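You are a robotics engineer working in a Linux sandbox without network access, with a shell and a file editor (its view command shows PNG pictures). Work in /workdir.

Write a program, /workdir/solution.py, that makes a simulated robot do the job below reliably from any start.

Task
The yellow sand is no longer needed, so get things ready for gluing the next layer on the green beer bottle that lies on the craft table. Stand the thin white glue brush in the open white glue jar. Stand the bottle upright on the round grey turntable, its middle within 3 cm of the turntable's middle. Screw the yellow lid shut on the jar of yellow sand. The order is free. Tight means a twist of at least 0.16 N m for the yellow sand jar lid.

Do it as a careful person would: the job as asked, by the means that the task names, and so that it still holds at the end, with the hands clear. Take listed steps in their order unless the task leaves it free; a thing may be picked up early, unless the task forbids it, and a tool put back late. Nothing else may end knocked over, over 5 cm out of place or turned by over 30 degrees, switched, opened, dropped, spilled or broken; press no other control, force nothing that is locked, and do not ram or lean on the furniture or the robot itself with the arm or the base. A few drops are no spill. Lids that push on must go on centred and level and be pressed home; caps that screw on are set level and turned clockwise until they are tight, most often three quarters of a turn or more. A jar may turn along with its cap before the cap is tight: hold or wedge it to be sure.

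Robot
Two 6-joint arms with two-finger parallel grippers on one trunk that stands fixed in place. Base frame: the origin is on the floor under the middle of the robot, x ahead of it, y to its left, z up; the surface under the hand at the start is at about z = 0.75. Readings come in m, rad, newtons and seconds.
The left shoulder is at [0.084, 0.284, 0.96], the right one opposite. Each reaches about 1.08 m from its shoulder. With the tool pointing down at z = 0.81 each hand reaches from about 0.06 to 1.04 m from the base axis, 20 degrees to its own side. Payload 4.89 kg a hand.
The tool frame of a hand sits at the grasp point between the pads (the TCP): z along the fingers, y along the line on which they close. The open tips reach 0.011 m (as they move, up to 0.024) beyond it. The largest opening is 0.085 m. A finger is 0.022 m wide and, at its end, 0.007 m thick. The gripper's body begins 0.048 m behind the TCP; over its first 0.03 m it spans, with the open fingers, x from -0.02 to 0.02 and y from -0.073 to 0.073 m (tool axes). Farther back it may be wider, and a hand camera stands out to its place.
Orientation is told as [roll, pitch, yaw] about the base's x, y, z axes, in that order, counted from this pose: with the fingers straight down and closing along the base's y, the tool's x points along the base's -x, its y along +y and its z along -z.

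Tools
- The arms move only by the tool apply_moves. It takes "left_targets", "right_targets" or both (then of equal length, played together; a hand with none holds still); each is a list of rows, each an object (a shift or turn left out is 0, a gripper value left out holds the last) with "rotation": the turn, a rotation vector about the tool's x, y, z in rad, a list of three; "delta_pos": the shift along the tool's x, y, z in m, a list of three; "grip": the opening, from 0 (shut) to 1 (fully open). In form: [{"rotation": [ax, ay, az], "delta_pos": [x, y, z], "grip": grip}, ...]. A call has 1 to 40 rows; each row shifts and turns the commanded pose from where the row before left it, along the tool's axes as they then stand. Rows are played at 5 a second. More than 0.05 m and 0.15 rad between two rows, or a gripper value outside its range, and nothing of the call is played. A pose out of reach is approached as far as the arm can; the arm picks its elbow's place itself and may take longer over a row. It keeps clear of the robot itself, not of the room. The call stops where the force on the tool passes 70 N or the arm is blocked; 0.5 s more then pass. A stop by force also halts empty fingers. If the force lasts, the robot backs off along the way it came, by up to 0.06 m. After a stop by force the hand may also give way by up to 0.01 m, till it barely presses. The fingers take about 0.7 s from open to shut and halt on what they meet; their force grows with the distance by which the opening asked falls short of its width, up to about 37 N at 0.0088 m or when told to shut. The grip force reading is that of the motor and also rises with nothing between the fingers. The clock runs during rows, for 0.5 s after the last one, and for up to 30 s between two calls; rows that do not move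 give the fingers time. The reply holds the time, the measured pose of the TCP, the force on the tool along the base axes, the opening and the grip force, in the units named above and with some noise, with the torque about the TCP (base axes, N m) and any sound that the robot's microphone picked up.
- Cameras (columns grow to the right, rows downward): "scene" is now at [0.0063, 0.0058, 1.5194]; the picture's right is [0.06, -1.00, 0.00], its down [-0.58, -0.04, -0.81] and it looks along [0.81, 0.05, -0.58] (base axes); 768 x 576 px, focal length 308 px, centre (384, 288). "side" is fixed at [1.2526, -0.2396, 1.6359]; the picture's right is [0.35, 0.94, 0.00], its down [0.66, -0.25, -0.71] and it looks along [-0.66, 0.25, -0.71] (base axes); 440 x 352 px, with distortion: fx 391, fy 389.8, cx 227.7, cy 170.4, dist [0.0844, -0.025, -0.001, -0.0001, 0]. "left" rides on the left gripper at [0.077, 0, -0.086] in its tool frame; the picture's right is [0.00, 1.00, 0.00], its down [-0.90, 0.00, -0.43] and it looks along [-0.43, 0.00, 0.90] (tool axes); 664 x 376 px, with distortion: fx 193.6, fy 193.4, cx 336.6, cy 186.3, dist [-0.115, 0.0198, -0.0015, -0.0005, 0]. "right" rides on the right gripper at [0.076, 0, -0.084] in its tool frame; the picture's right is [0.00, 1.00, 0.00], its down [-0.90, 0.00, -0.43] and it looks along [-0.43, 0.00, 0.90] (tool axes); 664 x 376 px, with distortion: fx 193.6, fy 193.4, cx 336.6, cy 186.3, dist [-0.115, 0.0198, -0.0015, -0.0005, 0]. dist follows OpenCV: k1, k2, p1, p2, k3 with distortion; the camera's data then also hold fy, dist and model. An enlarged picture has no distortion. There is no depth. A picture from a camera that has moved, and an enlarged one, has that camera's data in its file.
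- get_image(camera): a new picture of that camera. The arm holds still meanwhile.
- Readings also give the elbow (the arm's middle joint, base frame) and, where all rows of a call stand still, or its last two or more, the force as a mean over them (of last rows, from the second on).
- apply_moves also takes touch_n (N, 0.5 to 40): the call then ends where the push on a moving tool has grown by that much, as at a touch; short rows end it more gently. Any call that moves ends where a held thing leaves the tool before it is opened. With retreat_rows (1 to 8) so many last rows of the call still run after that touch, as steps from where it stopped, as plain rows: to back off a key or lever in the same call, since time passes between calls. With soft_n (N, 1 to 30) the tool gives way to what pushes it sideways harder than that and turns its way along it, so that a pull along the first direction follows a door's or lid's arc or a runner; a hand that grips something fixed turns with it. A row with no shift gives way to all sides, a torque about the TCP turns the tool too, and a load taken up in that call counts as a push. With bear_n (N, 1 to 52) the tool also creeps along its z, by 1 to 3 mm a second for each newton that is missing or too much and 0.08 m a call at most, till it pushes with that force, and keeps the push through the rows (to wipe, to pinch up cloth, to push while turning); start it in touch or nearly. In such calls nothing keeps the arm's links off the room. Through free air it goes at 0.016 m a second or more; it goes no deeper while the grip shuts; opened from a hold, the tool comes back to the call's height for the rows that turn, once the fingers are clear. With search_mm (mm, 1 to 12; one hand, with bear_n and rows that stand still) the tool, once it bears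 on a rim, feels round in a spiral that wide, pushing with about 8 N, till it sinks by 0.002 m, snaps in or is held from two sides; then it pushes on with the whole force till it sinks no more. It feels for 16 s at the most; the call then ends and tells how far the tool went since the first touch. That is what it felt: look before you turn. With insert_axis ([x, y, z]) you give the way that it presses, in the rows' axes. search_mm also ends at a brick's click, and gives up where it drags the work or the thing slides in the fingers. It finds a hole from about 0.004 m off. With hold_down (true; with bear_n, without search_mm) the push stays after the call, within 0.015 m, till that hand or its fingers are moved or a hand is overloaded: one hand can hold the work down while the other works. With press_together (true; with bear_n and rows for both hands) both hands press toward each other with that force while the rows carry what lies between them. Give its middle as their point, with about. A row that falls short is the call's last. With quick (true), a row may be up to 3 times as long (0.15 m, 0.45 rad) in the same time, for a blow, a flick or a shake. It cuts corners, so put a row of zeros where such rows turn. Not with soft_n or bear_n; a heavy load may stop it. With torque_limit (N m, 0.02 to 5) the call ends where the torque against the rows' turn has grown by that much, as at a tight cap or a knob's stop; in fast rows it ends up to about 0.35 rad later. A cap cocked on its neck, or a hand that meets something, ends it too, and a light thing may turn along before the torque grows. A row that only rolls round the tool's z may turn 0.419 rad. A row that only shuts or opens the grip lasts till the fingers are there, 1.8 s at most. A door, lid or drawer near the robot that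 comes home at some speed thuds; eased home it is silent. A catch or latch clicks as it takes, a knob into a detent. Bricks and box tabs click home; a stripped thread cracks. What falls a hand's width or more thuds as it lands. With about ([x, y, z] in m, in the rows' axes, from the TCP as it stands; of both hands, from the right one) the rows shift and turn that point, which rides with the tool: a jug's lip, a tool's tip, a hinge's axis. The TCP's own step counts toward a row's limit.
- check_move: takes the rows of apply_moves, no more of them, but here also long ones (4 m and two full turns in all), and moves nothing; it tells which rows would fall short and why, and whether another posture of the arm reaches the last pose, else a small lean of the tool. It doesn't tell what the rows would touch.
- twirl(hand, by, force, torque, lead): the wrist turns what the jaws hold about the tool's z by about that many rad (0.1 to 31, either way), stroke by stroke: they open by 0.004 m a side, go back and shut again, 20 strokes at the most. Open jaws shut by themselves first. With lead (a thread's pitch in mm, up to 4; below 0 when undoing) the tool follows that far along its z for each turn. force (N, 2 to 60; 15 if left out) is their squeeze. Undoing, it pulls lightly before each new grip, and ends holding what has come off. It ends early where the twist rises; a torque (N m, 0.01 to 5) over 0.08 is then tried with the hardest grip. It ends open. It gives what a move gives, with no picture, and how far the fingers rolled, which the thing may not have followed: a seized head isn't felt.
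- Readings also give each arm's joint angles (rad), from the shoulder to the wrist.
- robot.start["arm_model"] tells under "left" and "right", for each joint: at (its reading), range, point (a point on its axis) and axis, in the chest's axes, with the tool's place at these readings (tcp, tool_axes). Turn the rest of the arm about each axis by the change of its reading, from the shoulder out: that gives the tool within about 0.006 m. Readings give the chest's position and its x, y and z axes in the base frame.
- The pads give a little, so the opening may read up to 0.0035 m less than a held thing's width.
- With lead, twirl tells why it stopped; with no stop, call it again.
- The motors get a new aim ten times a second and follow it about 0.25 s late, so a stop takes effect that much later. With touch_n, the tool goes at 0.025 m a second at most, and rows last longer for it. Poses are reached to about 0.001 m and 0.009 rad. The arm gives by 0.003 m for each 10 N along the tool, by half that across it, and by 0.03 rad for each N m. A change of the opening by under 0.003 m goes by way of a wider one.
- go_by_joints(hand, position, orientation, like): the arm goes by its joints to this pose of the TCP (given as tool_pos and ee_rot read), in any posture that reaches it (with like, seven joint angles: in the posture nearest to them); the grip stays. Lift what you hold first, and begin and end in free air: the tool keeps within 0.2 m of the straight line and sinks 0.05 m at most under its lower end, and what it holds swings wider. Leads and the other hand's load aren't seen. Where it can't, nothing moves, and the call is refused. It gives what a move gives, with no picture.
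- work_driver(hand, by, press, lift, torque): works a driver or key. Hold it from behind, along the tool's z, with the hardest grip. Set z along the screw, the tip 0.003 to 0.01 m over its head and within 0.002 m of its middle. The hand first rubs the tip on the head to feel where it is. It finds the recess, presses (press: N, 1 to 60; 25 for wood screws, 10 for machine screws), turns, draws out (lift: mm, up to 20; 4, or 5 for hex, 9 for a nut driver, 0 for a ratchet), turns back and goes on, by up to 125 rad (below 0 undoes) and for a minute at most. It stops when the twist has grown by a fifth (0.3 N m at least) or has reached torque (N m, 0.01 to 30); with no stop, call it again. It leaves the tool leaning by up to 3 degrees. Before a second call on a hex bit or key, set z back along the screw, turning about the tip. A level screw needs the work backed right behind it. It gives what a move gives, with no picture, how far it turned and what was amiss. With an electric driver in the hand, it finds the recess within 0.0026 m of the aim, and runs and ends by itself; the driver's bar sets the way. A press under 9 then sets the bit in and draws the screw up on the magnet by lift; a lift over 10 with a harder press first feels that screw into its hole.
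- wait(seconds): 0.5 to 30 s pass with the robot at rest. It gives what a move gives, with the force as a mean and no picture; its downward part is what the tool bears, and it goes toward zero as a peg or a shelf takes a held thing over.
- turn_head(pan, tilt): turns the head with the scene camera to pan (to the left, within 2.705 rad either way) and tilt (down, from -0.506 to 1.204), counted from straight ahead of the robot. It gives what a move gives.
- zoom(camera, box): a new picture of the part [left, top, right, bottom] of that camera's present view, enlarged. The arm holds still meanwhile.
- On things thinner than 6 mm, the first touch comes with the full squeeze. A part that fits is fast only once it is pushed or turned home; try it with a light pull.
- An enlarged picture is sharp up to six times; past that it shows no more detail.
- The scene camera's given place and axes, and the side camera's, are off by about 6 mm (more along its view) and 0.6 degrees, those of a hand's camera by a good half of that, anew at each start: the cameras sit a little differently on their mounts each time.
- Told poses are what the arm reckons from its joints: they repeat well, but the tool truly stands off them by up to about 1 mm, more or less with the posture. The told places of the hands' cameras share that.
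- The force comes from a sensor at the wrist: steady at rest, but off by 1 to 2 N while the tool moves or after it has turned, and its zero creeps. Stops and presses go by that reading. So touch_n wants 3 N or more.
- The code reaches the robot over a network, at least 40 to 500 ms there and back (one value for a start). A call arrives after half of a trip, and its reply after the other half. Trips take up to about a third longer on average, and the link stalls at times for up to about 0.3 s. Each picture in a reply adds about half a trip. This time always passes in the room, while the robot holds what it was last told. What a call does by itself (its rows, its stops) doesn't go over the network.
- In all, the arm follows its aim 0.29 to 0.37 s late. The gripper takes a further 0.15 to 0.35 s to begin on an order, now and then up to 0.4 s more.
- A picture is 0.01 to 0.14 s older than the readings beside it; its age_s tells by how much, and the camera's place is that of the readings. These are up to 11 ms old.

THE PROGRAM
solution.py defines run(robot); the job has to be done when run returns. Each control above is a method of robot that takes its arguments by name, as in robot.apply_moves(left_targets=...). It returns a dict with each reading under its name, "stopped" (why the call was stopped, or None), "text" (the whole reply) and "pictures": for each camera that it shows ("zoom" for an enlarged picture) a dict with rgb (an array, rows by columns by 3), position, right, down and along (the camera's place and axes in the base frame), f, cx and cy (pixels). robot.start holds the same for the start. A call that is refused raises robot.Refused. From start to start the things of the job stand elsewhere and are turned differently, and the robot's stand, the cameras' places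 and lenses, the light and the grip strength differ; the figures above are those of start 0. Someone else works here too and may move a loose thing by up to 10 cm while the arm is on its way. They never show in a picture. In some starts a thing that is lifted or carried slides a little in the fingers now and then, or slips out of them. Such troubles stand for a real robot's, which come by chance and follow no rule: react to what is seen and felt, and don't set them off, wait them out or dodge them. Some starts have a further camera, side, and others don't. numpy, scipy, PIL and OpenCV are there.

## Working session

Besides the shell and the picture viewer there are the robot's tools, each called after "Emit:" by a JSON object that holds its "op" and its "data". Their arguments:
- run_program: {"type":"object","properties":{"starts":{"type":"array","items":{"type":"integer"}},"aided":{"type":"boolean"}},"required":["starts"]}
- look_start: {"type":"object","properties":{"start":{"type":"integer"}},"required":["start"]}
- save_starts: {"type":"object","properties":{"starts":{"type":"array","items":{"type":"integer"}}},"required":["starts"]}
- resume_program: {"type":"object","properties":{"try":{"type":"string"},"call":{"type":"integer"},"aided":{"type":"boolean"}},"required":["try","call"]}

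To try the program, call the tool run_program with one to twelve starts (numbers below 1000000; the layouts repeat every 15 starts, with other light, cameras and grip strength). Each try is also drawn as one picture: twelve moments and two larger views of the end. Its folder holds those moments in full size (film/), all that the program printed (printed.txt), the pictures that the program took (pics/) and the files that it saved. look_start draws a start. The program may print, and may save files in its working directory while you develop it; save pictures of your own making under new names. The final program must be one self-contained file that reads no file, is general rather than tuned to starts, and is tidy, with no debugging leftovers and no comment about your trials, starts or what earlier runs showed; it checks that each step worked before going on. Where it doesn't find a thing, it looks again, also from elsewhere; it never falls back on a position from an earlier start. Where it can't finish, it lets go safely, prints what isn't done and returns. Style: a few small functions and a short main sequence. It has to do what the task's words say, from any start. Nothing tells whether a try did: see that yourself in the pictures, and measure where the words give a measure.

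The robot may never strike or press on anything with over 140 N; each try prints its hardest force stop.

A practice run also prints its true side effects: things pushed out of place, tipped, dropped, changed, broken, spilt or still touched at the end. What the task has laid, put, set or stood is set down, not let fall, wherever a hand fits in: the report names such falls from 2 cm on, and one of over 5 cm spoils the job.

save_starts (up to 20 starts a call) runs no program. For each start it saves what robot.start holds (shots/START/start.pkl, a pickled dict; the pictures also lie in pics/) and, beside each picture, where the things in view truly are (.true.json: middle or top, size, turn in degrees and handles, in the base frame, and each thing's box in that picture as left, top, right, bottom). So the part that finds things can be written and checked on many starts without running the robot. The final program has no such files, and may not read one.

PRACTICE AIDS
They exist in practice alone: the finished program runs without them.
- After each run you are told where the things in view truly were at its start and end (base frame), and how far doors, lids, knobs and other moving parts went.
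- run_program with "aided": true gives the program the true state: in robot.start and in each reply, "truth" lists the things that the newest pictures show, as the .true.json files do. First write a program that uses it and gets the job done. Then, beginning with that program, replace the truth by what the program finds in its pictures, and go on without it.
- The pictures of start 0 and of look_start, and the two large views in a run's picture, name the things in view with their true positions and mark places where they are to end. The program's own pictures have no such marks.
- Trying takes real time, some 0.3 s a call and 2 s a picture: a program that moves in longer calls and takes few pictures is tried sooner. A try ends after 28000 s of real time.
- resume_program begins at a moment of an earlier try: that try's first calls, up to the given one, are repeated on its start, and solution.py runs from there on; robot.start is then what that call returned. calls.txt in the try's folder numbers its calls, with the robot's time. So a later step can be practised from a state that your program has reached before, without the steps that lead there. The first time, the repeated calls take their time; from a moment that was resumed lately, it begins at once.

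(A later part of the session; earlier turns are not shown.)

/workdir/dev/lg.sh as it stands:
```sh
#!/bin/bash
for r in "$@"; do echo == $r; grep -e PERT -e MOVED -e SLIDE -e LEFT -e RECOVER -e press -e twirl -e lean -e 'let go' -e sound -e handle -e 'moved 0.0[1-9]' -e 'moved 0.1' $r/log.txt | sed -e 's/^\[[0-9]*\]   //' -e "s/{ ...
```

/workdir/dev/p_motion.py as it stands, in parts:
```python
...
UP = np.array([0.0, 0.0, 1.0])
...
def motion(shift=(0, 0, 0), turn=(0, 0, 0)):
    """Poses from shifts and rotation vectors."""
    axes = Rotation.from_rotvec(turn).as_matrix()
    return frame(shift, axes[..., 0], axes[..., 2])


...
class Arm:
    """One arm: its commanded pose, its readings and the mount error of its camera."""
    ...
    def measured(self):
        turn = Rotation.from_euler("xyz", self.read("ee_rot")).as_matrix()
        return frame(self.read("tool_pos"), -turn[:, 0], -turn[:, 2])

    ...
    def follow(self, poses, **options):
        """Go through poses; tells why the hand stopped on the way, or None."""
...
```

Emit:
{"op": "run_program", "data": {"starts": [100,86,87,91,89,90,92], "aided": true}}

```text
start 100: the program ran to its end; ended at 623 s after 314 calls; force stops 0; side effects: none; picture: runs/039_start100/film.png
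truly, at the start (base frame, m): glue brush middle [0.643, 0.381, 0.754], turned -110.0 degrees; glue jar middle [0.528, 0.353, 0.797], turned 90.0 degrees; beer bottle middle [0.564, 0.19, 0.787], turned -148.0 degrees; banding wheel top [0.585, -0.355, 0.812], turned 90.0 degrees; yellow sand jar middle [0.815, 0.1, 0.789], turned -138.0 degrees; white paint tube cap middle [0.525, 0.458, 0.846], turned 108.0 degrees; paint bottle cap middle [0.489, 0.456, 0.862], turned 110.0 degrees; small spray bottle trigger middle [0.54, -0.23, 0.93], turned to -0.0 degrees (shut 0.0, open 20.0); paint bottle cap middle [0.5, 0.437, 0.85], turned 60.0 degrees; pink paint tube cap middle [0.515, 0.422, 0.845], turned 37.0 degrees; purple paint tube cap middle [0.465, 0.436, 0.845], turned -67.0 degrees; white paint tube middle [0.52, 0.457, 0.801], turned 108.0 degrees; pink paint tube middle [0.512, 0.426, 0.8], turned 37.0 degrees; paint bottle middle [0.489, 0.456, 0.81], turned 110.0 degrees; blue sand jar lid middle [0.5, -0.045, 0.826], turned 78.0 degrees; paint bottle middle [0.5, 0.437, 0.804], turned 60.0 degrees
truly, at the end (base frame, m): glue brush middle [0.525, 0.351, 0.846], turned -36.0 degrees; glue jar middle [0.528, 0.353, 0.797], turned 90.0 degrees; beer bottle middle [0.586, -0.355, 0.951], turned 124.0 degrees; banding wheel top [0.585, -0.355, 0.812], turned 90.0 degrees; yellow sand jar middle [0.816, 0.096, 0.789], turned -139.0 degrees; tubes drawer middle [0.541, -0.681, 0.867], slid to 0.0 (shut 0.0, open 0.095); spares drawer middle [0.541, -0.579, 0.867], slid to 0.0 (shut 0.0, open 0.095); mini drawer chest middle [0.535, -0.63, 0.835], turned 90.0 degrees; paint bottle cap middle [0.489, 0.456, 0.862], turned 110.0 degrees; white paint tube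 cap middle [0.525, 0.458, 0.846], turned 108.0 degrees; paint bottle cap middle [0.5, 0.437, 0.85], turned 60.0 degrees; corks drawer middle [0.541, -0.681, 0.785], slid to 0.0 (shut 0.0, open 0.095); sticks drawer middle [0.541, -0.579, 0.785], slid to 0.0 (shut 0.0, open 0.095); purple paint tube cap middle [0.465, 0.436, 0.845], turned -67.0 degrees; pink paint tube cap middle [0.515, 0.422, 0.845], turned 37.0 degrees; glue stick middle [0.495, -0.485, 0.798], turned 90.0 degrees
truly, parts that move: small spray bottle trigger turns from 0 (shut) to 20 (open) degrees: -0 at the start, -0 to -0 on the way, -0 at the end; tubes drawer slides from 0 (shut) to 95 (open) mm: 0 at the start, 0 to 0 on the way, 0 at the end; spares drawer slides from 0 (shut) to 95 (open) mm: 0 at the start, 0 to 0 on the way, 0 at the end; corks drawer slides from 0 (shut) to 95 (open) mm: 0 at the start, 0 to 0 on the way, 0 at the end; sticks drawer slides from 0 (shut) to 95 (open) mm: 0 at the start, 0 to 0 on the way, 0 at the end; dial turns from 0 (shut) to 355 (open) degrees: 0 at the start, 0 to 0 on the way, 0 at the end; banding wheel plate turns from 0 (shut) to 360 (open) degrees: -0 at the start, -0 to 0.4 on the way, 0.4 at the end
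The job is done.

start 86: the program ran to its end; ended at 932 s after 509 calls; force stops 0; side effects: none; picture: runs/039_start86/film.png
truly, at the start (base frame, m): glue brush middle [0.743, 0.381, 0.754], turned -110.0 degrees; glue jar middle [0.628, 0.353, 0.797], turned 90.0 degrees; beer bottle middle [0.664, 0.19, 0.787], turned -148.0 degrees; banding wheel top [0.685, -0.355, 0.812], turned 90.0 degrees; yellow sand jar middle [0.878, 0.088, 0.789], turned 167.0 degrees; small spray bottle trigger middle [0.64, -0.23, 0.93], turned to -0.0 degrees (shut 0.0, open 20.0); paint bottle cap middle [0.589, 0.456, 0.862], turned 110.0 degrees; purple paint tube cap middle [0.565, 0.436, 0.845], turned -67.0 degrees; paint bottle cap middle [0.6, 0.437, 0.85], turned 60.0 degrees; pink paint tube cap middle [0.615, 0.422, 0.845], turned 37.0 degrees; white paint tube cap middle [0.625, 0.458, 0.846], turned 108.0 degrees; small spray bottle middle [0.61, -0.235, 0.862], turned -170.0 degrees; red sand jar lid middle [0.608, -0.14, 0.826], turned 87.0 degrees; pink paint tube middle [0.612, 0.426, 0.8], turned 37.0 degrees; blue sand jar lid middle [0.6, -0.045, 0.826], turned 78.0 degrees; paint bottle middle [0.589, 0.456, 0.81], turned 110.0 degrees
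truly, at the end (base frame, m): glue brush middle [0.743, 0.381, 0.754], turned -110.0 degrees; glue jar middle [0.628, 0.353, 0.797], turned 90.0 degrees; beer bottle middle [0.664, 0.19, 0.787], turned -148.0 degrees; banding wheel top [0.685, -0.355, 0.812], turned 90.0 degrees; yellow sand jar middle [0.877, 0.088, 0.789], turned 169.0 degrees; spares drawer middle [0.641, -0.579, 0.867], slid to 0.0 (shut 0.0, open 0.095); mini drawer chest middle [0.635, -0.63, 0.835], turned 90.0 degrees; paint bottle cap middle [0.589, 0.456, 0.862], turned 110.0 degrees; white paint tube cap middle [0.625, 0.458, 0.846], turned 108.0 degrees; paint bottle cap middle [0.6, 0.437, 0.85], turned 60.0 degrees; purple paint tube cap middle [0.565, 0.436, 0.845], turned -67.0 degrees; pink paint tube cap middle [0.615, 0.422, 0.845], turned 37.0 degrees; sticks drawer middle [0.641, -0.579, 0.785], slid to 0.0 (shut 0.0, open 0.095); glue stick middle [0.595, -0.485, 0.798], turned 90.0 degrees
truly, parts that move: small spray bottle trigger turns from 0 (shut) to 20 (open) degrees: -0 at the start, -0 to -0 on the way, -0 at the end; spares drawer slides from 0 (shut) to 95 (open) mm: 0 at the start, 0 to 0 on the way, 0 at the end; sticks drawer slides from 0 (shut) to 95 (open) mm: 0 at the start, 0 to 0 on the way, 0 at the end; tubes drawer slides from 0 (shut) to 95 (open) mm: 0 at the start, 0 to 0 on the way, 0 at the end; corks drawer slides from 0 (shut) to 95 (open) mm: 0 at the start, 0 to 0 on the way, 0 at the end; banding wheel plate turns from 0 (shut) to 360 (open) degrees: -0 at the start, -0 to -0 on the way, -0 at the end; dial turns from 0 (shut) to 355 (open) degrees: 0 at the start, 0 to 0 on the way, 0 at the end
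Trouble: flipped for a test
Trouble: the sand jar is no longer where it was
Trouble: the left hand was stopped (stopped in row 5 (left hand): the held thing left the tool; the commanded pose is now the measured one)
Trouble: the sand jar is no longer where it was
Not done: screw the yellow lid shut on the sand jar

start 87: the program ran to its end; ended at 476 s after 319 calls; force stops 0; side effects: none; picture: runs/039_start87/film.png
truly, at the start (base frame, m): glue brush middle [0.674, 0.378, 0.754], turned 180.0 degrees; glue jar middle [0.528, 0.303, 0.797], turned 90.0 degrees; beer bottle middle [0.564, 0.14, 0.787], turned -148.0 degrees; banding wheel top [0.585, -0.405, 0.812], turned 90.0 degrees; yellow sand jar middle [0.735, -0.018, 0.789], turned 70.0 degrees; small spray bottle trigger middle [0.54, -0.28, 0.93], turned to -0.0 degrees (shut 0.0, open 20.0); red sand jar lid middle [0.508, -0.19, 0.826], turned 87.0 degrees; small spray bottle middle [0.51, -0.285, 0.862], turned -170.0 degrees; blue sand jar lid middle [0.5, -0.095, 0.826], turned 78.0 degrees; pink paint tube cap middle [0.515, 0.372, 0.845], turned 37.0 degrees; paint bottle cap middle [0.5, 0.387, 0.85], turned 60.0 degrees; paint bottle cap middle [0.489, 0.406, 0.862], turned 110.0 degrees; funnel middle [0.627, -0.176, 0.791], turned -70.0 degrees; red sand jar middle [0.508, -0.19, 0.789], turned 87.0 degrees; purple paint tube cap middle [0.465, 0.386, 0.845], turned -67.0 degrees; white paint tube cap middle [0.525, 0.408, 0.846], turned 108.0 degrees
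truly, at the end (base frame, m): glue brush middle [0.674, 0.378, 0.754], turned 180.0 degrees; glue jar middle [0.528, 0.303, 0.797], turned 90.0 degrees; beer bottle middle [0.564, 0.14, 0.787], turned -148.0 degrees; banding wheel top [0.585, -0.405, 0.812], turned 90.0 degrees; yellow sand jar middle [0.735, -0.018, 0.789], turned 70.0 degrees; spares drawer middle [0.541, -0.629, 0.867], slid to 0.0 (shut 0.0, open 0.095); tubes drawer middle [0.541, -0.731, 0.867], slid to 0.0 (shut 0.0, open 0.095); mini drawer chest middle [0.535, -0.68, 0.835], turned 90.0 degrees; sticks drawer middle [0.541, -0.629, 0.785], slid to 0.0 (shut 0.0, open 0.095); paint bottle cap middle [0.489, 0.406, 0.862], turned 110.0 degrees; corks drawer middle [0.541, -0.731, 0.785], slid to 0.0 (shut 0.0, open 0.095); glue stick middle [0.495, -0.535, 0.798], turned 90.0 degrees; white paint tube cap middle [0.525, 0.408, 0.846], turned 108.0 degrees; paint bottle cap middle [0.5, 0.387, 0.85], turned 60.0 degrees
truly, parts that move: small spray bottle trigger turns from 0 (shut) to 20 (open) degrees: -0 at the start, -0 to -0 on the way, -0 at the end; spares drawer slides from 0 (shut) to 95 (open) mm: 0 at the start, 0 to 0 on the way, 0 at the end; tubes drawer slides from 0 (shut) to 95 (open) mm: 0 at the start, 0 to 0 on the way, 0 at the end; sticks drawer slides from 0 (shut) to 95 (open) mm: 0 at the start, 0 to 0 on the way, 0 at the end; corks drawer slides from 0 (shut) to 95 (open) mm: 0 at the start, 0 to 0 on the way, 0 at the end; dial turns from 0 (shut) to 355 (open) degrees: 0 at the start, 0 to 0 on the way, 0 at the end; banding wheel plate turns from 0 (shut) to 360 (open) degrees: -0 at the start, -0 to -0 on the way, -0 at the end; kitchen scale tare button slides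 from 0 (shut) to 2 (open) mm: -0 at the start, -0 to -0 on the way, -0 at the end
Trouble: flipped for a test
Trouble: the lid is no longer where it was
Trouble: the lid is no longer where it was
Trouble: the lid is no longer where it was
Not done: screw the yellow lid shut on the sand jar

start 91: the program ran to its end; ended at 615 s after 291 calls; force stops 0; side effects: none; picture: runs/039_start91/film.png
truly, at the start (base frame, m): glue brush middle [0.643, 0.381, 0.754], turned -110.0 degrees; glue jar middle [0.528, 0.353, 0.797], turned 90.0 degrees; beer bottle middle [0.564, 0.19, 0.787], turned -148.0 degrees; banding wheel top [0.585, -0.355, 0.812], turned 90.0 degrees; yellow sand jar middle [0.913, -0.067, 0.789], turned 44.0 degrees; small spray bottle trigger middle [0.54, -0.23, 0.93], turned to -0.0 degrees (shut 0.0, open 20.0); pink paint tube cap middle [0.515, 0.422, 0.845], turned 37.0 degrees; paint bottle cap middle [0.5, 0.437, 0.85], turned 60.0 degrees; paint bottle cap middle [0.489, 0.456, 0.862], turned 110.0 degrees; purple paint tube cap middle [0.465, 0.436, 0.845], turned -67.0 degrees; red sand jar lid middle [0.508, -0.14, 0.826], turned 87.0 degrees; white paint tube cap middle [0.525, 0.458, 0.846], turned 108.0 degrees; small spray bottle middle [0.51, -0.235, 0.862], turned -170.0 degrees; blue sand jar lid middle [0.5, -0.045, 0.826], turned 78.0 degrees; pink paint tube middle [0.512, 0.426, 0.8], turned 37.0 degrees; purple paint tube middle [0.471, 0.439, 0.801], turned -67.0 degrees
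truly, at the end (base frame, m): glue brush middle [0.643, 0.381, 0.754], turned -110.0 degrees; glue jar middle [0.528, 0.353, 0.797], turned 90.0 degrees; beer bottle middle [0.564, 0.19, 0.787], turned -148.0 degrees; banding wheel top [0.585, -0.355, 0.812], turned 90.0 degrees; yellow sand jar middle [0.913, -0.068, 0.789], turned 48.0 degrees; spares drawer middle [0.541, -0.579, 0.867], slid to 0.0 (shut 0.0, open 0.095); mini drawer chest middle [0.535, -0.63, 0.835], turned 90.0 degrees; paint bottle cap middle [0.489, 0.456, 0.862], turned 110.0 degrees; white paint tube cap middle [0.525, 0.458, 0.846], turned 108.0 degrees; paint bottle cap middle [0.5, 0.437, 0.85], turned 60.0 degrees; purple paint tube cap middle [0.465, 0.436, 0.845], turned -67.0 degrees; sticks drawer middle [0.541, -0.579, 0.785], slid to 0.0 (shut 0.0, open 0.095); pink paint tube cap middle [0.515, 0.422, 0.845], turned 37.0 degrees; glue stick middle [0.495, -0.485, 0.798], turned 90.0 degrees; white paint tube middle [0.52, 0.457, 0.801], turned 108.0 degrees; paint bottle middle [0.489, 0.456, 0.81], turned 110.0 degrees
truly, parts that move: small spray bottle trigger turns from 0 (shut) to 20 (open) degrees: -0 at the start, -0 to -0 on the way, -0 at the end; spares drawer slides from 0 (shut) to 95 (open) mm: 0 at the start, 0 to 0 on the way, 0 at the end; sticks drawer slides from 0 (shut) to 95 (open) mm: 0 at the start, 0 to 0 on the way, 0 at the end; corks drawer slides from 0 (shut) to 95 (open) mm: 0 at the start, 0 to 0 on the way, 0 at the end; dial turns from 0 (shut) to 355 (open) degrees: 0 at the start, 0 to 0 on the way, 0 at the end; banding wheel plate turns from 0 (shut) to 360 (open) degrees: -0 at the start, -0 to -0 on the way, -0 at the end; tubes drawer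 slides from 0 (shut) to 95 (open) mm: 0 at the start, 0 to 0 on the way, 0 at the end
Trouble: flipped for a test
The job is done.

start 89: the program ran to its end; ended at 941 s after 522 calls; force stops 0; side effects: bottle was dropped, not set down; sand yellow/cap was dropped, not set down; picture: runs/039_start89/film.png
truly, at the start (base frame, m): glue brush middle [0.693, 0.431, 0.754], turned -110.0 degrees; glue jar middle [0.578, 0.403, 0.797], turned 90.0 degrees; beer bottle middle [0.614, 0.24, 0.787], turned -148.0 degrees; banding wheel top [0.635, -0.305, 0.812], turned 90.0 degrees; yellow sand jar middle [0.864, 0.075, 0.789], turned 145.0 degrees; small spray bottle trigger middle [0.59, -0.18, 0.93], turned to -0.0 degrees (shut 0.0, open 20.0); small spray bottle middle [0.56, -0.185, 0.862], turned -170.0 degrees; red sand jar lid middle [0.558, -0.09, 0.826], turned 87.0 degrees; pink paint tube cap middle [0.565, 0.472, 0.845], turned 37.0 degrees; paint bottle cap middle [0.55, 0.487, 0.85], turned 60.0 degrees; paint bottle cap middle [0.539, 0.506, 0.862], turned 110.0 degrees; purple paint tube cap middle [0.515, 0.486, 0.845], turned -67.0 degrees; white paint tube cap middle [0.575, 0.508, 0.846], turned 108.0 degrees; blue sand jar lid middle [0.55, 0.005, 0.826], turned 78.0 degrees; pink paint tube middle [0.562, 0.476, 0.8], turned 37.0 degrees; red sand jar middle [0.558, -0.09, 0.789], turned 87.0 degrees
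truly, at the end (base frame, m): glue brush middle [0.575, 0.403, 0.846], turned -83.0 degrees; glue jar middle [0.578, 0.404, 0.797], turned 90.0 degrees; beer bottle middle [0.636, -0.303, 0.951], turned -110.0 degrees; banding wheel top [0.635, -0.305, 0.812], turned 90.0 degrees; yellow sand jar middle [0.866, 0.075, 0.789], turned 144.0 degrees; spares drawer middle [0.591, -0.529, 0.867], slid to 0.0 (shut 0.0, open 0.095); paint bottle cap middle [0.539, 0.506, 0.862], turned 110.0 degrees; mini drawer chest middle [0.585, -0.58, 0.835], turned 90.0 degrees; white paint tube cap middle [0.575, 0.508, 0.846], turned 108.0 degrees; paint bottle cap middle [0.55, 0.487, 0.85], turned 60.0 degrees; purple paint tube cap middle [0.515, 0.486, 0.845], turned -67.0 degrees; pink paint tube cap middle [0.565, 0.472, 0.845], turned 37.0 degrees; corks drawer middle [0.591, -0.631, 0.785], slid to 0.0 (shut 0.0, open 0.095); paint bottle middle [0.539, 0.506, 0.81], turned 110.0 degrees; white paint tube middle [0.57, 0.507, 0.801], turned 108.0 degrees; purple paint tube middle [0.521, 0.489, 0.801], turned -67.0 degrees
truly, parts that move: small spray bottle trigger turns from 0 (shut) to 20 (open) degrees: -0 at the start, -0 to -0 on the way, -0 at the end; spares drawer slides from 0 (shut) to 95 (open) mm: 0 at the start, 0 to 0 on the way, 0 at the end; corks drawer slides from 0 (shut) to 95 (open) mm: 0 at the start, 0 to 0 on the way, 0 at the end; sticks drawer slides from 0 (shut) to 95 (open) mm: 0 at the start, 0 to 0 on the way, 0 at the end; tubes drawer slides from 0 (shut) to 95 (open) mm: 0 at the start, 0 to 0 on the way, 0 at the end; dial turns from 0 (shut) to 355 (open) degrees: 0 at the start, 0 to 0 on the way, 0 at the end; banding wheel plate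 turns from 0 (shut) to 360 (open) degrees: -0 at the start, -0.4 to -0 on the way, -0.4 at the end
Trouble: dropped for a test
Trouble: dropped for a test
Trouble: dropped for a test
The job is done.

start 90: the program ran to its end; ended at 1046 s after 637 calls; force stops 0; side effects: glue jar/cap was pushed out of place; bottle was dropped, not set down; glue brush was dropped, not set down; sand yellow/cap was dropped, not set down; picture: runs/039_start90/film.png
truly, at the start (base frame, m): glue brush middle [0.693, 0.431, 0.754], turned -110.0 degrees; glue jar middle [0.578, 0.403, 0.797], turned 90.0 degrees; beer bottle middle [0.614, 0.24, 0.787], turned -148.0 degrees; banding wheel top [0.635, -0.305, 0.812], turned 90.0 degrees; yellow sand jar middle [0.873, 0.105, 0.789], turned -78.0 degrees; small spray bottle trigger middle [0.59, -0.18, 0.93], turned to -0.0 degrees (shut 0.0, open 20.0); red sand jar lid middle [0.558, -0.09, 0.826], turned 87.0 degrees; blue sand jar lid middle [0.55, 0.005, 0.826], turned 78.0 degrees; small spray bottle middle [0.56, -0.185, 0.862], turned -170.0 degrees; pink paint tube cap middle [0.565, 0.472, 0.845], turned 37.0 degrees; paint bottle cap middle [0.55, 0.487, 0.85], turned 60.0 degrees; paint bottle cap middle [0.539, 0.506, 0.862], turned 110.0 degrees; red sand jar middle [0.558, -0.09, 0.789], turned 87.0 degrees; white paint tube cap middle [0.575, 0.508, 0.846], turned 108.0 degrees; purple paint tube cap middle [0.515, 0.486, 0.845], turned -67.0 degrees; blue sand jar middle [0.55, 0.005, 0.789], turned 78.0 degrees
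truly, at the end (base frame, m): glue brush middle [0.576, 0.426, 0.837], turned -67.0 degrees; glue jar middle [0.581, 0.413, 0.797], turned 89.0 degrees; beer bottle middle [0.636, -0.305, 0.951], turned 141.0 degrees; banding wheel top [0.635, -0.305, 0.812], turned 90.0 degrees; yellow sand jar middle [0.875, 0.106, 0.789], turned -77.0 degrees; spares drawer middle [0.591, -0.529, 0.867], slid to 0.0 (shut 0.0, open 0.095); paint bottle cap middle [0.539, 0.506, 0.862], turned 110.0 degrees; mini drawer chest middle [0.585, -0.58, 0.835], turned 90.0 degrees; white paint tube cap middle [0.575, 0.508, 0.846], turned 108.0 degrees; paint bottle cap middle [0.55, 0.487, 0.85], turned 60.0 degrees; purple paint tube cap middle [0.515, 0.486, 0.845], turned -67.0 degrees; pink paint tube cap middle [0.565, 0.472, 0.845], turned 37.0 degrees; paint bottle middle [0.539, 0.506, 0.81], turned 110.0 degrees; white paint tube middle [0.57, 0.507, 0.801], turned 108.0 degrees; purple paint tube middle [0.521, 0.489, 0.801], turned -67.0 degrees; pink paint tube middle [0.562, 0.476, 0.8], turned 37.0 degrees
truly, parts that move: small spray bottle trigger turns from 0 (shut) to 20 (open) degrees: -0 at the start, -0 to -0 on the way, -0 at the end; spares drawer slides from 0 (shut) to 95 (open) mm: 0 at the start, 0 to 0 on the way, 0 at the end; sticks drawer slides from 0 (shut) to 95 (open) mm: 0 at the start, 0 to 0 on the way, 0 at the end; tubes drawer slides from 0 (shut) to 95 (open) mm: 0 at the start, 0 to 0 on the way, 0 at the end; corks drawer slides from 0 (shut) to 95 (open) mm: 0 at the start, 0 to 0 on the way, 0 at the end; dial turns from 0 (shut) to 355 (open) degrees: 0 at the start, 0 to 0 on the way, 0 at the end; banding wheel plate turns from 0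 (shut) to 360 (open) degrees: -0 at the start, -0.2 to -0 on the way, -0.1 at the end
Trouble: dropped for a test
Trouble: the right hand was stopped (stopped in row 5 (right hand): the held thing left the tool; the commanded pose is now the measured one)
Trouble: dropped for a test
Trouble: the right hand was stopped (stopped in row 7 (right hand): the held thing left the tool; the commanded pose is now the measured one)
Trouble: dropped for a test
The job is done.

start 92: the program ran to its end; ended at 246 s after 180 calls; force stops 0; side effects: none; picture: runs/039_start92/film.png
truly, at the start (base frame, m): glue brush middle [0.693, 0.381, 0.754], turned -110.0 degrees; glue jar middle [0.578, 0.353, 0.797], turned 90.0 degrees; beer bottle middle [0.614, 0.19, 0.787], turned -148.0 degrees; banding wheel top [0.635, -0.355, 0.812], turned 90.0 degrees; yellow sand jar middle [0.823, 0.068, 0.789], turned 111.0 degrees; small spray bottle trigger middle [0.59, -0.23, 0.93], turned to -0.0 degrees (shut 0.0, open 20.0); pink paint tube cap middle [0.565, 0.422, 0.845], turned 37.0 degrees; paint bottle cap middle [0.55, 0.437, 0.85], turned 60.0 degrees; small spray bottle middle [0.56, -0.235, 0.862], turned -170.0 degrees; paint bottle cap middle [0.539, 0.456, 0.862], turned 110.0 degrees; white paint tube cap middle [0.575, 0.458, 0.846], turned 108.0 degrees; purple paint tube cap middle [0.515, 0.436, 0.845], turned -67.0 degrees; red sand jar lid middle [0.558, -0.14, 0.826], turned 87.0 degrees; pink paint tube middle [0.562, 0.426, 0.8], turned 37.0 degrees; white paint tube middle [0.57, 0.457, 0.801], turned 108.0 degrees; paint bottle middle [0.55, 0.437, 0.804], turned 60.0 degrees
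truly, at the end (base frame, m): glue brush middle [0.693, 0.381, 0.754], turned -110.0 degrees; glue jar middle [0.578, 0.353, 0.797], turned 90.0 degrees; beer bottle middle [0.614, 0.19, 0.787], turned -148.0 degrees; banding wheel top [0.635, -0.355, 0.812], turned 90.0 degrees; yellow sand jar middle [0.823, 0.068, 0.789], turned 111.0 degrees; spares drawer middle [0.591, -0.579, 0.867], slid to 0.0 (shut 0.0, open 0.095); mini drawer chest middle [0.585, -0.63, 0.835], turned 90.0 degrees; rinsing glass middle [0.8, -0.055, 0.8], turned 90.0 degrees; yellow sand jar lid middle [0.89, 0.026, 0.755], turned -174.0 degrees; sticks drawer middle [0.591, -0.579, 0.785], slid to 0.0 (shut 0.0, open 0.095); glue stick middle [0.545, -0.485, 0.798], turned 90.0 degrees; mixing cup middle [0.815, -0.145, 0.78], turned 90.0 degrees
truly, parts that move: small spray bottle trigger turns from 0 (shut) to 20 (open) degrees: -0 at the start, -0 to -0 on the way, -0 at the end; spares drawer slides from 0 (shut) to 95 (open) mm: 0 at the start, 0 to 0 on the way, 0 at the end; sticks drawer slides from 0 (shut) to 95 (open) mm: 0 at the start, 0 to 0 on the way, 0 at the end; tubes drawer slides from 0 (shut) to 95 (open) mm: 0 at the start, 0 to 0 on the way, 0 at the end; corks drawer slides from 0 (shut) to 95 (open) mm: 0 at the start, 0 to 0 on the way, 0 at the end; dial turns from 0 (shut) to 355 (open) degrees: 0 at the start, 0 to 0 on the way, 0 at the end; banding wheel plate turns from 0 (shut) to 360 (open) degrees: -0 at the start, -0 to -0 on the way, -0 at the end
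Trouble: dropped for a test
Trouble: the lid is no longer where it was
Trouble: the left hand was stopped (left hand out of reach, approached as far as the arm can)
Trouble: the left hand was stopped (left hand out of reach, approached as far as the arm can)
Trouble: the left hand was stopped (left hand out of reach, approached as far as the arm can)
Trouble: the left hand was stopped (left hand out of reach, approached as far as the arm can)
Trouble: the left hand was stopped (left hand out of reach, approached as far as the arm can)
Trouble: the left hand was stopped (left hand out of reach, approached as far as the arm can)
Trouble: the left hand was stopped (left hand out of reach, approached as far as the arm can)
Trouble: the left hand was stopped (left hand out of reach, approached as far as the arm can)
Trouble: the left hand was stopped (left hand out of reach, approached as far as the arm can)
Trouble: the left hand was stopped (left hand out of reach, approached as far as the arm can)
Trouble: the left hand was stopped (left hand out of reach, approached as far as the arm can)
Trouble: the left hand was stopped (left hand out of reach, approached as far as the arm can)
Trouble: the left hand was stopped (left hand out of reach, approached as far as the arm can)
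Not done: screw the yellow lid shut on the sand jar
Not done: stand the bottle on the middle of the turntable
Not done: stand the brush in the glue jar
```

```bash
cd /workdir; for s in 100 86 87 91 92; do echo == $s; grep -a -e PERT -e MOVED -e SLIDE -e LEFT -e RECOVER -e press -e hollow -e handed -e 'let go' -e sound -e 'inspect' -e plan -e fits runs/039_start$s/log.txt | sed -e 's/^\[[0-9]*\]   //' -e 's/  */ /g' -e 's/array//g' | cut -c1-175 | awk '!/out of reach/ || c++<1' | head -48; done
```

```text
== 100
[0] PERT mode real
[66] fits turntable=62 glue jar=34 open jar=20 capped jar=7 lid=56 lying bottle=57 standing bottle=10 lying brush=33
[66] plan lid left [0] 0.04 0.036
[94] inspect lid moved 0.002 83 [-2.5 -0.9 0.5]a0.0t0
[103] hollow False 0.022 true tilt 0
[120] SLIDE yellow sand jar lid by [1.3 1.1 1.6] at [0.799 0.043 0.868] tilt 1
[120] inspect sand jar moved 0.003 58 [-0.6 -0.9 0. ]a0.0t0
[139] press True [ 5.318 11.383]
[145] inspect sand jar moved 0.001 55 [-1.4 -1.3 0. ]a0.0t0
[155] press True [2.138 6.281]
[155] let go lid [-1.2 -1.7 0.8]a0.1t1 foot z 0.829
[157] LEFT HAND yellow sand jar lid [0.815 0.098 0.834] -> [0.816 0.097 0.829] yaw 70.0 tilt 0 tools [[0.81, 0.09, 0.85], [0.52, -0.66, 1.2]]
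[159] plan sand jar left [0] 0.024 0.021
[164] inspect sand jar moved 0.003 76 [-1.2 -1.1 0. ]a0.0t0
[201] handed sand jar [-1.6 -0.6 0.7]a0.0t0 [([-3.5, 0.7, 0.7]), ([-1.4, 3. , -0.1])]
[250] SLIDE yellow sand jar lid by [3. 0.1 0.4] at [0.621 0.1 1.135] tilt 1
[268] handed sand jar [-0.4 -0.1 0.9]a0.0t1 [([ 1.2, -1.3, 0.2]), ([0.4, 0.7, 0.2])]
[290] let go sand jar [-0.8 -1.1 1. ]a0.2t0 foot z 0.751
[356] fits turntable=63 glue jar=34 open jar=7 capped jar=50 lid=9 lying bottle=57 standing bottle=10 lying brush=32
[356] plan bottle right [0] 0.024 0.025
[379] inspect bottle moved 0.003 ['38', 's63', 's63'] [-1.5 2.8 1. ]a0.4t90
[418] SLIDE beer bottle by [ 4.3 -0.3 3.2] at [ 0.587 -0.353 0.993] tilt 0
[429] let go bottle [-3.5 -0.3 9.3]a0.4t1 foot z 0.821
[496] fits turntable=54 glue jar=34 open jar=3 capped jar=49 lid=9 lying bottle=17 standing bottle=29 lying brush=32
[496] plan brush left [0] 0.023 0.056
[516] inspect brush moved 0.004 47 [-2.2 -1.9 0. ]a0.5t1
[541] inspect glue jar moved 0.006 22 [-4. -1.5 -0.5]a0.0t0
[554] let go brush [-0.4 0.2 -2.2]a0.4t89 foot z 0.751
[622] fits turntable=54 glue jar=33 open jar=3 capped jar=50 lid=9 lying bottle=17 standing bottle=29 lying brush=14
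== 86
[0] PERT mode flip
[56] fits turntable=65 glue jar=32 open jar=25 capped jar=8 lid=49 lying bottle=51 standing bottle=6 lying brush=33
[56] plan lid left [3] 0.028 0.037
[83] inspect lid moved 0.003 89 [1.3 1.4 0.5]a0.0t0
[91] PERT flip
[101] SLIDE yellow sand jar lid by [ 1.8 -1. 1.4] at [0.661 0.102 1.099] tilt 21
[115] handed lid [ 0.7 -0.5 -0.2]a20.1t21 [([ 0.1, -0.1, -0.3]), ([-0.5, -1.3, 0.1])]
[133] handed lid [ 0.7 -0.1 1.2]a20.1t159 [([-0.7, 0.1, 0.7]), ([ 4.9, 3.1, -6. ])]
[145] RECOVER flipped for a test ['run', 'shut_jar', 'put_lid_on', 'take_lid']
[156] let go lid [0.3 0.2 1.2]a0.2t179 foot z 0.752
[211] fits turntable=64 glue jar=33 open jar=26 capped jar=8 lid=51 lying bottle=50 standing bottle=6 lying brush=32
[211] plan lid left [3] 0.025 0.043
[236] inspect lid moved 0.003 42 [1.8 1.7 0.5]a0.0t180
[245] hollow True 0.095 true tilt 179
[268] handed lid [1.1 0.3 1.4]a20.1t159 [([-0.3, 0.4, -0.4]), ([-0.5, -2.5, 0. ])]
[285] handed lid [ 1.8 1.6 -0.7]a20.1t21 [([-0.6, -0.9, 0.2]), ([ 4.7, 3. , -5.6])]
[303] RECOVER the sand jar is no longer where it was ['run', 'shut_jar', 'put_lid_on', 'sight_goal', 'inspect', 'find_near']
[315] let go lid [ 0.4 1.4 -0.5]a0.2t1 foot z 0.75
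[369] fits turntable=62 glue jar=33 open jar=24 capped jar=7 lid=47 lying bottle=50 standing bottle=5 lying brush=30
[369] plan lid left [3] 0.018 0.051
[396] inspect lid moved 0.004 85 [0.2 2.6 0.5]a0.0t0
[404] hollow True 0.049 true tilt 0
[414] SLIDE yellow sand jar lid by [-2.3 -1.4 0.5] at [0.809 0.076 1.104] tilt 47
[443] handed lid [1.1 0.2 1.2]a20.1t21 [([ -2.7, -12.6, 13.1]), ([-1.6, 3. , 0.1])]
[460] handed lid [ 1.6 0.4 -0. ]a20.1t159 [([-0.9, -0.3, -0.2]), ([ 5.2, 3.5, -6.3])]
[477] inspect sand jar moved 0.005 28 [0.4 2.5 0. ]a0.0t0
[485] press True [5.758 6.645]
[491] inspect sand jar moved 0.0 33 [0.4 2.5 0. ]a0.0t0
[499] press True [6.478 7.084]
[504] inspect sand jar moved 0.001 33 [0.8 2.9 0. ]a0.0t0
[511] press True [9.138 9.988]
[516] inspect sand jar moved 0.001 34 [0.4 2.5 0. ]a0.0t0
[523] press True [7.538 8.407]
[528] inspect sand jar moved 0.0 36 [0.4 2.5 0. ]a0.0t0
[536] SLIDE yellow sand jar lid by [-2.6 0.2 -0.3] at [0.879 0.09 0.839] tilt 164
[536] press True [8.818 9.657]
[541] inspect sand jar moved 0.0 35 [0.4 2.5 0. ]a0.0t0
[548] press True [11.658 10.094]
[554] inspect sand jar moved 0.0 37 [0.8 2.5 0. ]a0.0t0
[562] press True [6.858 8.961]
[567] inspect sand jar moved 0.0 39 [0.4 2.5 0. ]a0.0t0
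[574] press True [ 8.878 10.579]
[580] inspect sand jar moved 0.0 38 [0.4 2.9 0. ]a0.0t0
[587] press True [ 8.658 10.502]
[592] inspect sand jar moved 0.0 38 [0.4 2.5 0. ]a0.0t0
[599] press True [8.378 9.571]
[604] SLIDE yellow sand jar lid by [-4.8 -0.4 0.5] at [0.872 0.152 0.867] tilt 156
[604] inspect sand jar moved 0.0 39 [0.8 2.5 0. ]a0.0t0
== 87
[0] PERT mode flip
[57] fits turntable=63 glue jar=33 open jar=33 capped jar=7 lid=60 lying bottle=57 standing bottle=10 lying brush=44
[57] plan lid right [0] 0.038 0.033
[85] inspect lid moved 0.004 84 [-0.2 1.5 0.5]a0.0t0
[93] PERT flip
[116] handed lid [-0.7 0.3 0. ]a20.1t20 [([-1.5, -2.7, 0.9]), ([ 0.2, 0.4, -1.2])]
[134] handed lid [-0.6 0.8 0.8]a20.1t160 [([ 1.3, 3.9, -9.5]), ([-0.1, 0. , 1. ])]
[145] RECOVER flipped for a test ['run', 'shut_jar', 'put_lid_on', 'take_lid']
[157] let go lid [-0.9 -0.1 0.5]a0.1t180 foot z 0.751
[222] fits turntable=63 glue jar=33 open jar=35 capped jar=7 lid=60 lying bottle=56 standing bottle=10 lying brush=46
[222] plan lid right [0] 0.037 0.031
[247] RECOVER the lid is no longer where it was ['run', 'shut_jar', 'put_lid_on', 'take_lid', 'take_lid', 'take', 'approach', 'inspect', 'find_near']
[308] fits turntable=65 glue jar=31 open jar=34 capped jar=7 lid=60 lying bottle=55 standing bottle=8 lying brush=45
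[308] plan lid right [0] 0.035 0.03
[331] RECOVER the lid is no longer where it was ['run', 'shut_jar', 'put_lid_on', 'take_lid', 'take_lid', 'take', 'approach', 'inspect', 'find_near']
[393] fits turntable=63 glue jar=33 open jar=34 capped jar=7 lid=62 lying bottle=57 standing bottle=10 lying brush=44
[393] plan lid right [0] 0.038 0.033
[414] RECOVER the lid is no longer where it was ['run', 'shut_jar', 'put_lid_on', 'take_lid', 'take_lid', 'take', 'approach', 'inspect', 'find_near']
[476] fits turntable=62 glue jar=32 open jar=34 capped jar=7 lid=61 lying bottle=56 standing bottle=11 lying brush=45
== 91
[0] PERT mode flip
[63] fits turntable=66 glue jar=35 open jar=28 capped jar=8 lid=50 lying bottle=56 standing bottle=10 lying brush=35
[63] plan lid left [1] 0.04 0.033
[90] inspect lid moved 0.001 84 [-1.3 -0.3 0.5]a0.0t0
[99] PERT flip
[123] handed lid [-1.8 -0.8 0.8]a20.1t20 [([ 0.2, -0.4, 0.1]), ([-1.6, 2.2, 0.7])]
[141] handed lid [-0.8 1.1 0.6]a20.1t160 [([2.5, 0.8, 0. ]), ([-0.6, 0.4, 5.4])]
[153] RECOVER flipped for a test ['run', 'shut_jar', 'put_lid_on', 'take_lid']
[166] let go lid [ 0. 1.4 -0.2]a0.2t180 foot z 0.75
[226] fits turntable=64 glue jar=33 open jar=27 capped jar=7 lid=60 lying bottle=55 standing bottle=9 lying brush=35
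[226] plan lid left [2] 0.04 0.038
[252] inspect lid moved 0.001 48 [-1. 0.2 0.5]a0.0t180
[261] hollow True 0.108 true tilt 180
[284] handed lid [-1.8 0.1 -0.2]a20.1t160 [([ 0.6, -0.1, -0.1]), ([-1.5, 2. , 0.3])]
[302] handed lid [-1.3 0.4 0.9]a20.1t20 [([2.7, 0.4, 0. ]), ([-0.1, 0.1, 5.5])]
[320] inspect sand jar moved 0.002 43 [-1.9 -0.3 0. ]a0.0t0
[329] press True [6.269 6.325]
[334] inspect sand jar moved 0.0 40 [-1.9 -0.3 0. ]a0.0t0
[343] press True [6.089 6.282]
[349] inspect sand jar moved 0.0 40 [-1.9 0.1 0. ]a0.0t0
[359] press True [4.209 6.038]
[364] inspect sand jar moved 0.0 43 [-1.9 -0.3 0. ]a0.0t0
[374] press True [5.669 6.176]
[379] inspect sand jar moved 0.001 40 [-1.5 0.1 0. ]a0.0t0
[391] press True [0.729 1.383]
[391] let go lid [-0.5 -1.2 0.9]a0.3t1 foot z 0.824
[395] plan sand jar right [0] 0.036 0.033
[410] inspect sand jar moved 0.003 88 [-1.5 -1.7 0. ]a0.0t0
[454] handed sand jar [-3.2 2.9 2. ]a0.0t1 [([-0.3, -0.1, -0.5]), ([ 5.9, -3.1, 12.4])]
[486] SLIDE yellow sand jar lid by [ 3.1 0.1 -1.2] at [ 0.621 -0.102 1.134] tilt 2
[521] handed sand jar [-2.2 2.3 3.2]a0.0t1 [([ 0.1, -0.1, -0.4]), ([0.2, 0. , 0.1])]
[551] let go sand jar [-1.2 -2.4 3. ]a0.2t1 foot z 0.753
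[615] fits turntable=61 glue jar=33 open jar=7 capped jar=49 lid=8 lying bottle=54 standing bottle=9 lying brush=33
== 92
[0] PERT mode drop
[55] fits turntable=65 glue jar=32 open jar=30 capped jar=7 lid=57 lying bottle=54 standing bottle=8 lying brush=38
[55] plan lid left [1] 0.041 0.041
[83] inspect lid moved 0.004 86 [ 0.8 -0.8 0.5]a0.0t0
[92] hollow True 0.04 true tilt 0
[94] PERT drop lid [0.904 0.037 0.923]
[96] LEFT HAND yellow sand jar lid [0.903 0.038 0.903] -> [0.89 0.026 0.756] yaw -174.0 tilt 180 tools [[0.9, 0.04, 0.92], [0.52, -0.66, 1.2]]
[97] RECOVER dropped for a test ['run', 'shut_jar', 'put_lid_on', 'take_lid', 'take_lid', 'turn_lid_over', 'carry_to']
[152] fits turntable=64 glue jar=31 open jar=29 capped jar=7 lid=53 lying bottle=52 standing bottle=7 lying brush=37
[152] plan lid left [0] 0.01 0.022
[186] RECOVER the lid is no longer where it was ['run', 'shut_jar', 'put_lid_on', 'take_lid', 'take_lid', 'take', 'approach', 'inspect', 'find_near']
[192] RECOVER the left hand was stopped (left hand out of reach, approached as far as the arm can) ['run', 'survey', 'look_round', 'run']
```

```bash
cd /workdir && for s in 89 90; do echo == $s; grep -a -e PERT -e MOVED -e SLIDE -e LEFT -e RECOVER -e press -e hollow -e 'let go' -e sound -e 'inspect b' -e plan  runs/039_start$s/log.txt | sed -e 's/^\[[0-9]*\]   //' -e 's/  */ /g' -e 's/array//g' | cut -c1-200 | head -48; done; python - <<'EOF'
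import pickle
st=pickle.load(open('/workdir/shots/100/start.pkl','rb'))
print([j['range'] for j in st['arm_model']['left']['joints']] if 'joints' in st['arm_model']['left'] else st['arm_model']['left'])
EOF
```

```text
== 89
[0] PERT mode drop
[57] plan lid left [1] 0.014 0.042
[94] hollow False 0.02 true tilt 0
[98] PERT drop lid [0.944 0.071 0.97 ]
[100] LEFT HAND yellow sand jar lid [0.946 0.073 0.95 ] -> [0.998 0.11 0.755] yaw 178.0 tilt 180 tools [[0.94, 0.07, 0.97], [0.52, -0.66, 1.2]]
[101] RECOVER dropped for a test ['run', 'shut_jar', 'put_lid_on', 'sight_goal', 'carry_to']
[160] plan lid left [2] 0.011 0.034
[203] hollow True 0.114 true tilt 180
[247] SLIDE yellow sand jar lid by [ 2.1 -1.4 0.3] at [0.664 0.104 1.103] tilt 20
[299] press True [0.109 0.714]
[299] let go lid [ 0.5 -1.6 0.2]a0.2t0 foot z 0.824
[303] plan sand jar left [0] 0.036 0.033
[376] SLIDE yellow sand jar lid by [ 2.4 0.5 -0.4] at [0.619 0.1 1.136] tilt 1
[432] let go sand jar [-0.6 -1.2 -0.2]a0.2t0 foot z 0.75
[488] plan bottle right [0] 0.018 0.042
[509] inspect bottle moved 0.004 ['32', 's57', 's57'] [-1.7 2.3 1. ]a0.1t90
[532] PERT drop bottle [0.586 0.19 0.932]
[534] LEFT HAND beer bottle [0.579 0.202 0.932] -> [0.632 0.258 0.788] yaw 37.0 tilt 90 tools [[0.52, 0.66, 1.2], [0.59, 0.19, 0.93]]
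[535] MOVED beer bottle [0.632 0.258 0.788] -> [0.612 0.243 0.788] yaw 37.0 tilt 90 tools [[0.52, 0.66, 1.2], [0.59, 0.19, 0.93]]
[535] RECOVER dropped for a test ['run', 'stand_bottle', 'carry_over', 'carry_to']
[601] plan bottle right [0] 0.018 0.044
[623] inspect bottle moved 0.002 ['28', 's60', 's60'] [-1.1 2.7 0. ]a179.8t90
[664] let go bottle [-0.1 -1.4 3.3]a0.5t0 foot z 0.815
[726] plan brush left [0] 0.026 0.055
[745] inspect brush moved 0.004 50 [-2.4 -1.1 0. ]a0.0t1
[760] PERT drop brush [0.706 0.472 0.955]
[761] LEFT HAND glue brush [0.693 0.431 0.932] -> [0.694 0.439 0.754] yaw -108.0 tilt 1 tools [[0.71, 0.47, 0.95], [0.52, -0.66, 1.2]]
[762] RECOVER dropped for a test ['run', 'stand_brush', 'sight_goal', 'carry_to']
[825] plan brush left [1] 0.029 0.058
[843] inspect brush moved 0.004 49 [-1.4 -0.4 0. ]a0.5t1
[880] let go brush [ 0.3 -0.2 -1.5]a0.5t89 foot z 0.752
== 90
[0] PERT mode drop
[61] plan lid left [1] 0.015 0.05
[101] hollow False 0.03 true tilt 0
[105] PERT drop lid [0.928 0.073 0.948]
[106] LEFT HAND yellow sand jar lid [0.929 0.073 0.93 ] -> [0.928 0.069 0.755] yaw 95.0 tilt 0 tools [[0.93, 0.07, 0.95], [0.52, -0.66, 1.2]]
[108] RECOVER dropped for a test ['run', 'shut_jar', 'put_lid_on', 'sight_goal', 'carry_to']
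[165] plan lid left [0] 0.012 0.048
[199] SLIDE yellow sand jar by [-7.7 -0.3 39. ] at [0.873 0.105 0.789] tilt 0
[199] hollow False 0.018 true tilt 0
[216] press True [0.638 1.508]
[216] let go lid [0.1 0.4 1. ]a0.2t2 foot z 0.825
[220] plan sand jar left [0] 0.042 0.04
[308] SLIDE yellow sand jar lid by [3.1 0. 0.4] at [0.618 0.1 1.135] tilt 0
[345] let go sand jar [-0.3 1.1 0.8]a0.2t0 foot z 0.751
[398] plan bottle right [0] 0.065 0.043
[420] inspect bottle moved 0.002 ['36', 's66', 's66'] [0.7 0.7 1. ]a0.3t90
[437] LEFT HAND beer bottle [0.616 0.24 0.787] -> [0.625 0.249 0.788] yaw -146.0 tilt 90 tools [[0.52, 0.66, 1.2], [0.62, 0.23, 0.83]]
[437] RECOVER the right hand was stopped (stopped in row 5 (right hand): the held thing left the tool; the commanded pose is now the measured one) ['run', 'stand_bottle', 'take', 'go', 'run']
[499] plan bottle right [0] 0.05 0.043
[521] inspect bottle moved 0.003 ['31', 's64', 's64'] [2. 0.5 0. ]a0.5t90
[542] PERT drop bottle [0.56 0.157 1.052]
[545] RECOVER dropped for a test ['run', 'stand_bottle', 'carry_over', 'carry_to']
[556] MOVED glue jar [0.578 0.403 0.797] -> [0.58 0.41 0.797] yaw 89.0 tilt 0 tools [[0.52, 0.66, 1.2], [0.52, -0.66, 1.2]]
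[556] MOVED beer bottle [0.628 0.251 0.788] -> [0.645 0.254 0.788] yaw -134.0 tilt 90 tools [[0.52, 0.66, 1.2], [0.52, -0.66, 1.2]]
[608] plan bottle right [0] 0.035 0.042
[632] inspect bottle moved 0.002 ['30', 's63', 's63'] [0.7 1.4 0. ]a0.8t90
[652] MOVED beer bottle [0.645 0.254 0.788] -> [0.659 0.271 0.788] yaw -126.0 tilt 90 tools [[0.52, 0.66, 1.2], [0.63, 0.22, 0.91]]
[652] RECOVER the right hand was stopped (stopped in row 7 (right hand): the held thing left the tool; the commanded pose is now the measured one) ['run', 'stand_bottle', 'carry_over', 'carry_to', 'ca
[713] plan bottle right [0] 0.025 0.041
[736] inspect bottle moved 0.003 ['32', 's55', 's55'] [0.7 0.7 0. ]a0.9t90
[767] SLIDE beer bottle by [6. 0.6 2.6] at [ 0.637 -0.305 0.994] tilt 2
[782] let go bottle [-1.4 -0.6 6.9]a0.5t0 foot z 0.819
[842] plan brush left [0] 0.025 0.054
[861] inspect brush moved 0.003 51 [-0.1 0.8 0. ]a0.5t1
[877] PERT drop brush [0.708 0.474 0.954]
[878] LEFT HAND glue brush [0.692 0.432 0.932] -> [0.695 0.439 0.754] yaw -110.0 tilt 1 tools [[0.71, 0.47, 0.95], [0.52, -0.66, 1.2]]
[880] RECOVER dropped for a test ['run', 'stand_brush', 'sight_goal', 'carry_to']
[935] plan brush left [1] 0.028 0.052
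[954] inspect brush moved 0.003 53 [-0.9 0.8 0. ]a1.0t1
[989] let go brush [0.3 0.1 0.9]a0.5t89 foot z 0.754
[991] LEFT HAND glue brush [0.581 0.41 0.845] -> [0.576 0.421 0.845] yaw -64.0 tilt 81 tools [[0.59, 0.39, 0.89], [0.52, -0.66, 1.2]]
[992] MOVED glue brush [0.576 0.421 0.845] -> [0.576 0.426 0.837] yaw -67.0 tilt 64 tools [[0.6, 0.34, 0.91], [0.52, -0.66, 1.2]]
{'at': [-0.30177, 0.15848, 0.0, 1.50831, 1.66644, 1.5701, -0.30247], 'range': [[-2.96706, 2.96706], [-1.65806, 1.95477], [0.0, 0.0], [0.03491, 2.86234], [-1.15192, 4.76475], [-2.96706, 2.96706], [-3.05433, 3.05433]], 'point': [[0.06, 0.42, 0.0], [0.101, 0.2882, 0.0], [0.101, 0.2882, 0.0], [0.1261, 0.4333, 0.4197], [0.4987, 0.5493, 0.3821], [0.5365, 0.428, 0.3821], [0.6319, 0.4577, 0.282]], 'axis': [[0.0, 0.0, -1.0], [-0.2973, 0.9548, 0.0], [0.0, 0.0, 0.0], [-0.2973, 0.9548, 0.0], [0.2973, -0.9548, 0.0], [0.9548, 0.2973, -0.0004], [0.0001, 0.0008, 1.0]], 'slides': [False, False, False, False, False, False, False], 'tcp': [0.6319, 0.4575, 0.14], 'tool_axes': [[-1.0, 0.0007, 0.0001], [0.0007, 1.0, -0.0008], [-0.0001, -0.0008, -1.0]]}
```

```bash
cd /workdir && cat dev/p_motion.py > solution.py && cat >> solution.py <<'EOF'
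def run(robot):
    arm=Arm(robot,'right')
    def show():
        r=arm.reply; t=[t for t in r.get('truth',[]) if t['name']=='beer bottle']; P=arm.measured()
        print(r['t'],r['stopped'] and 'STOP','z',round(P[2,3],3),'w',r['right_width'],'gf',r['right_grasp_force'],'F',r['right_force'],'T',r['right_torque'],t and (((np.array(t[0]['centre'])-P[:3,3])@P[:3,:3]*1000).round(1),t[0]['tilt']))
    show()
    for k in range(3):
        arm.reply=robot.wait(seconds=1.5); show()
    for k in range(12):
        stop=arm.follow([motion(0.02*UP)@arm.aim]); show()
        if stop: break
EOF
```

```text
(no output)
```

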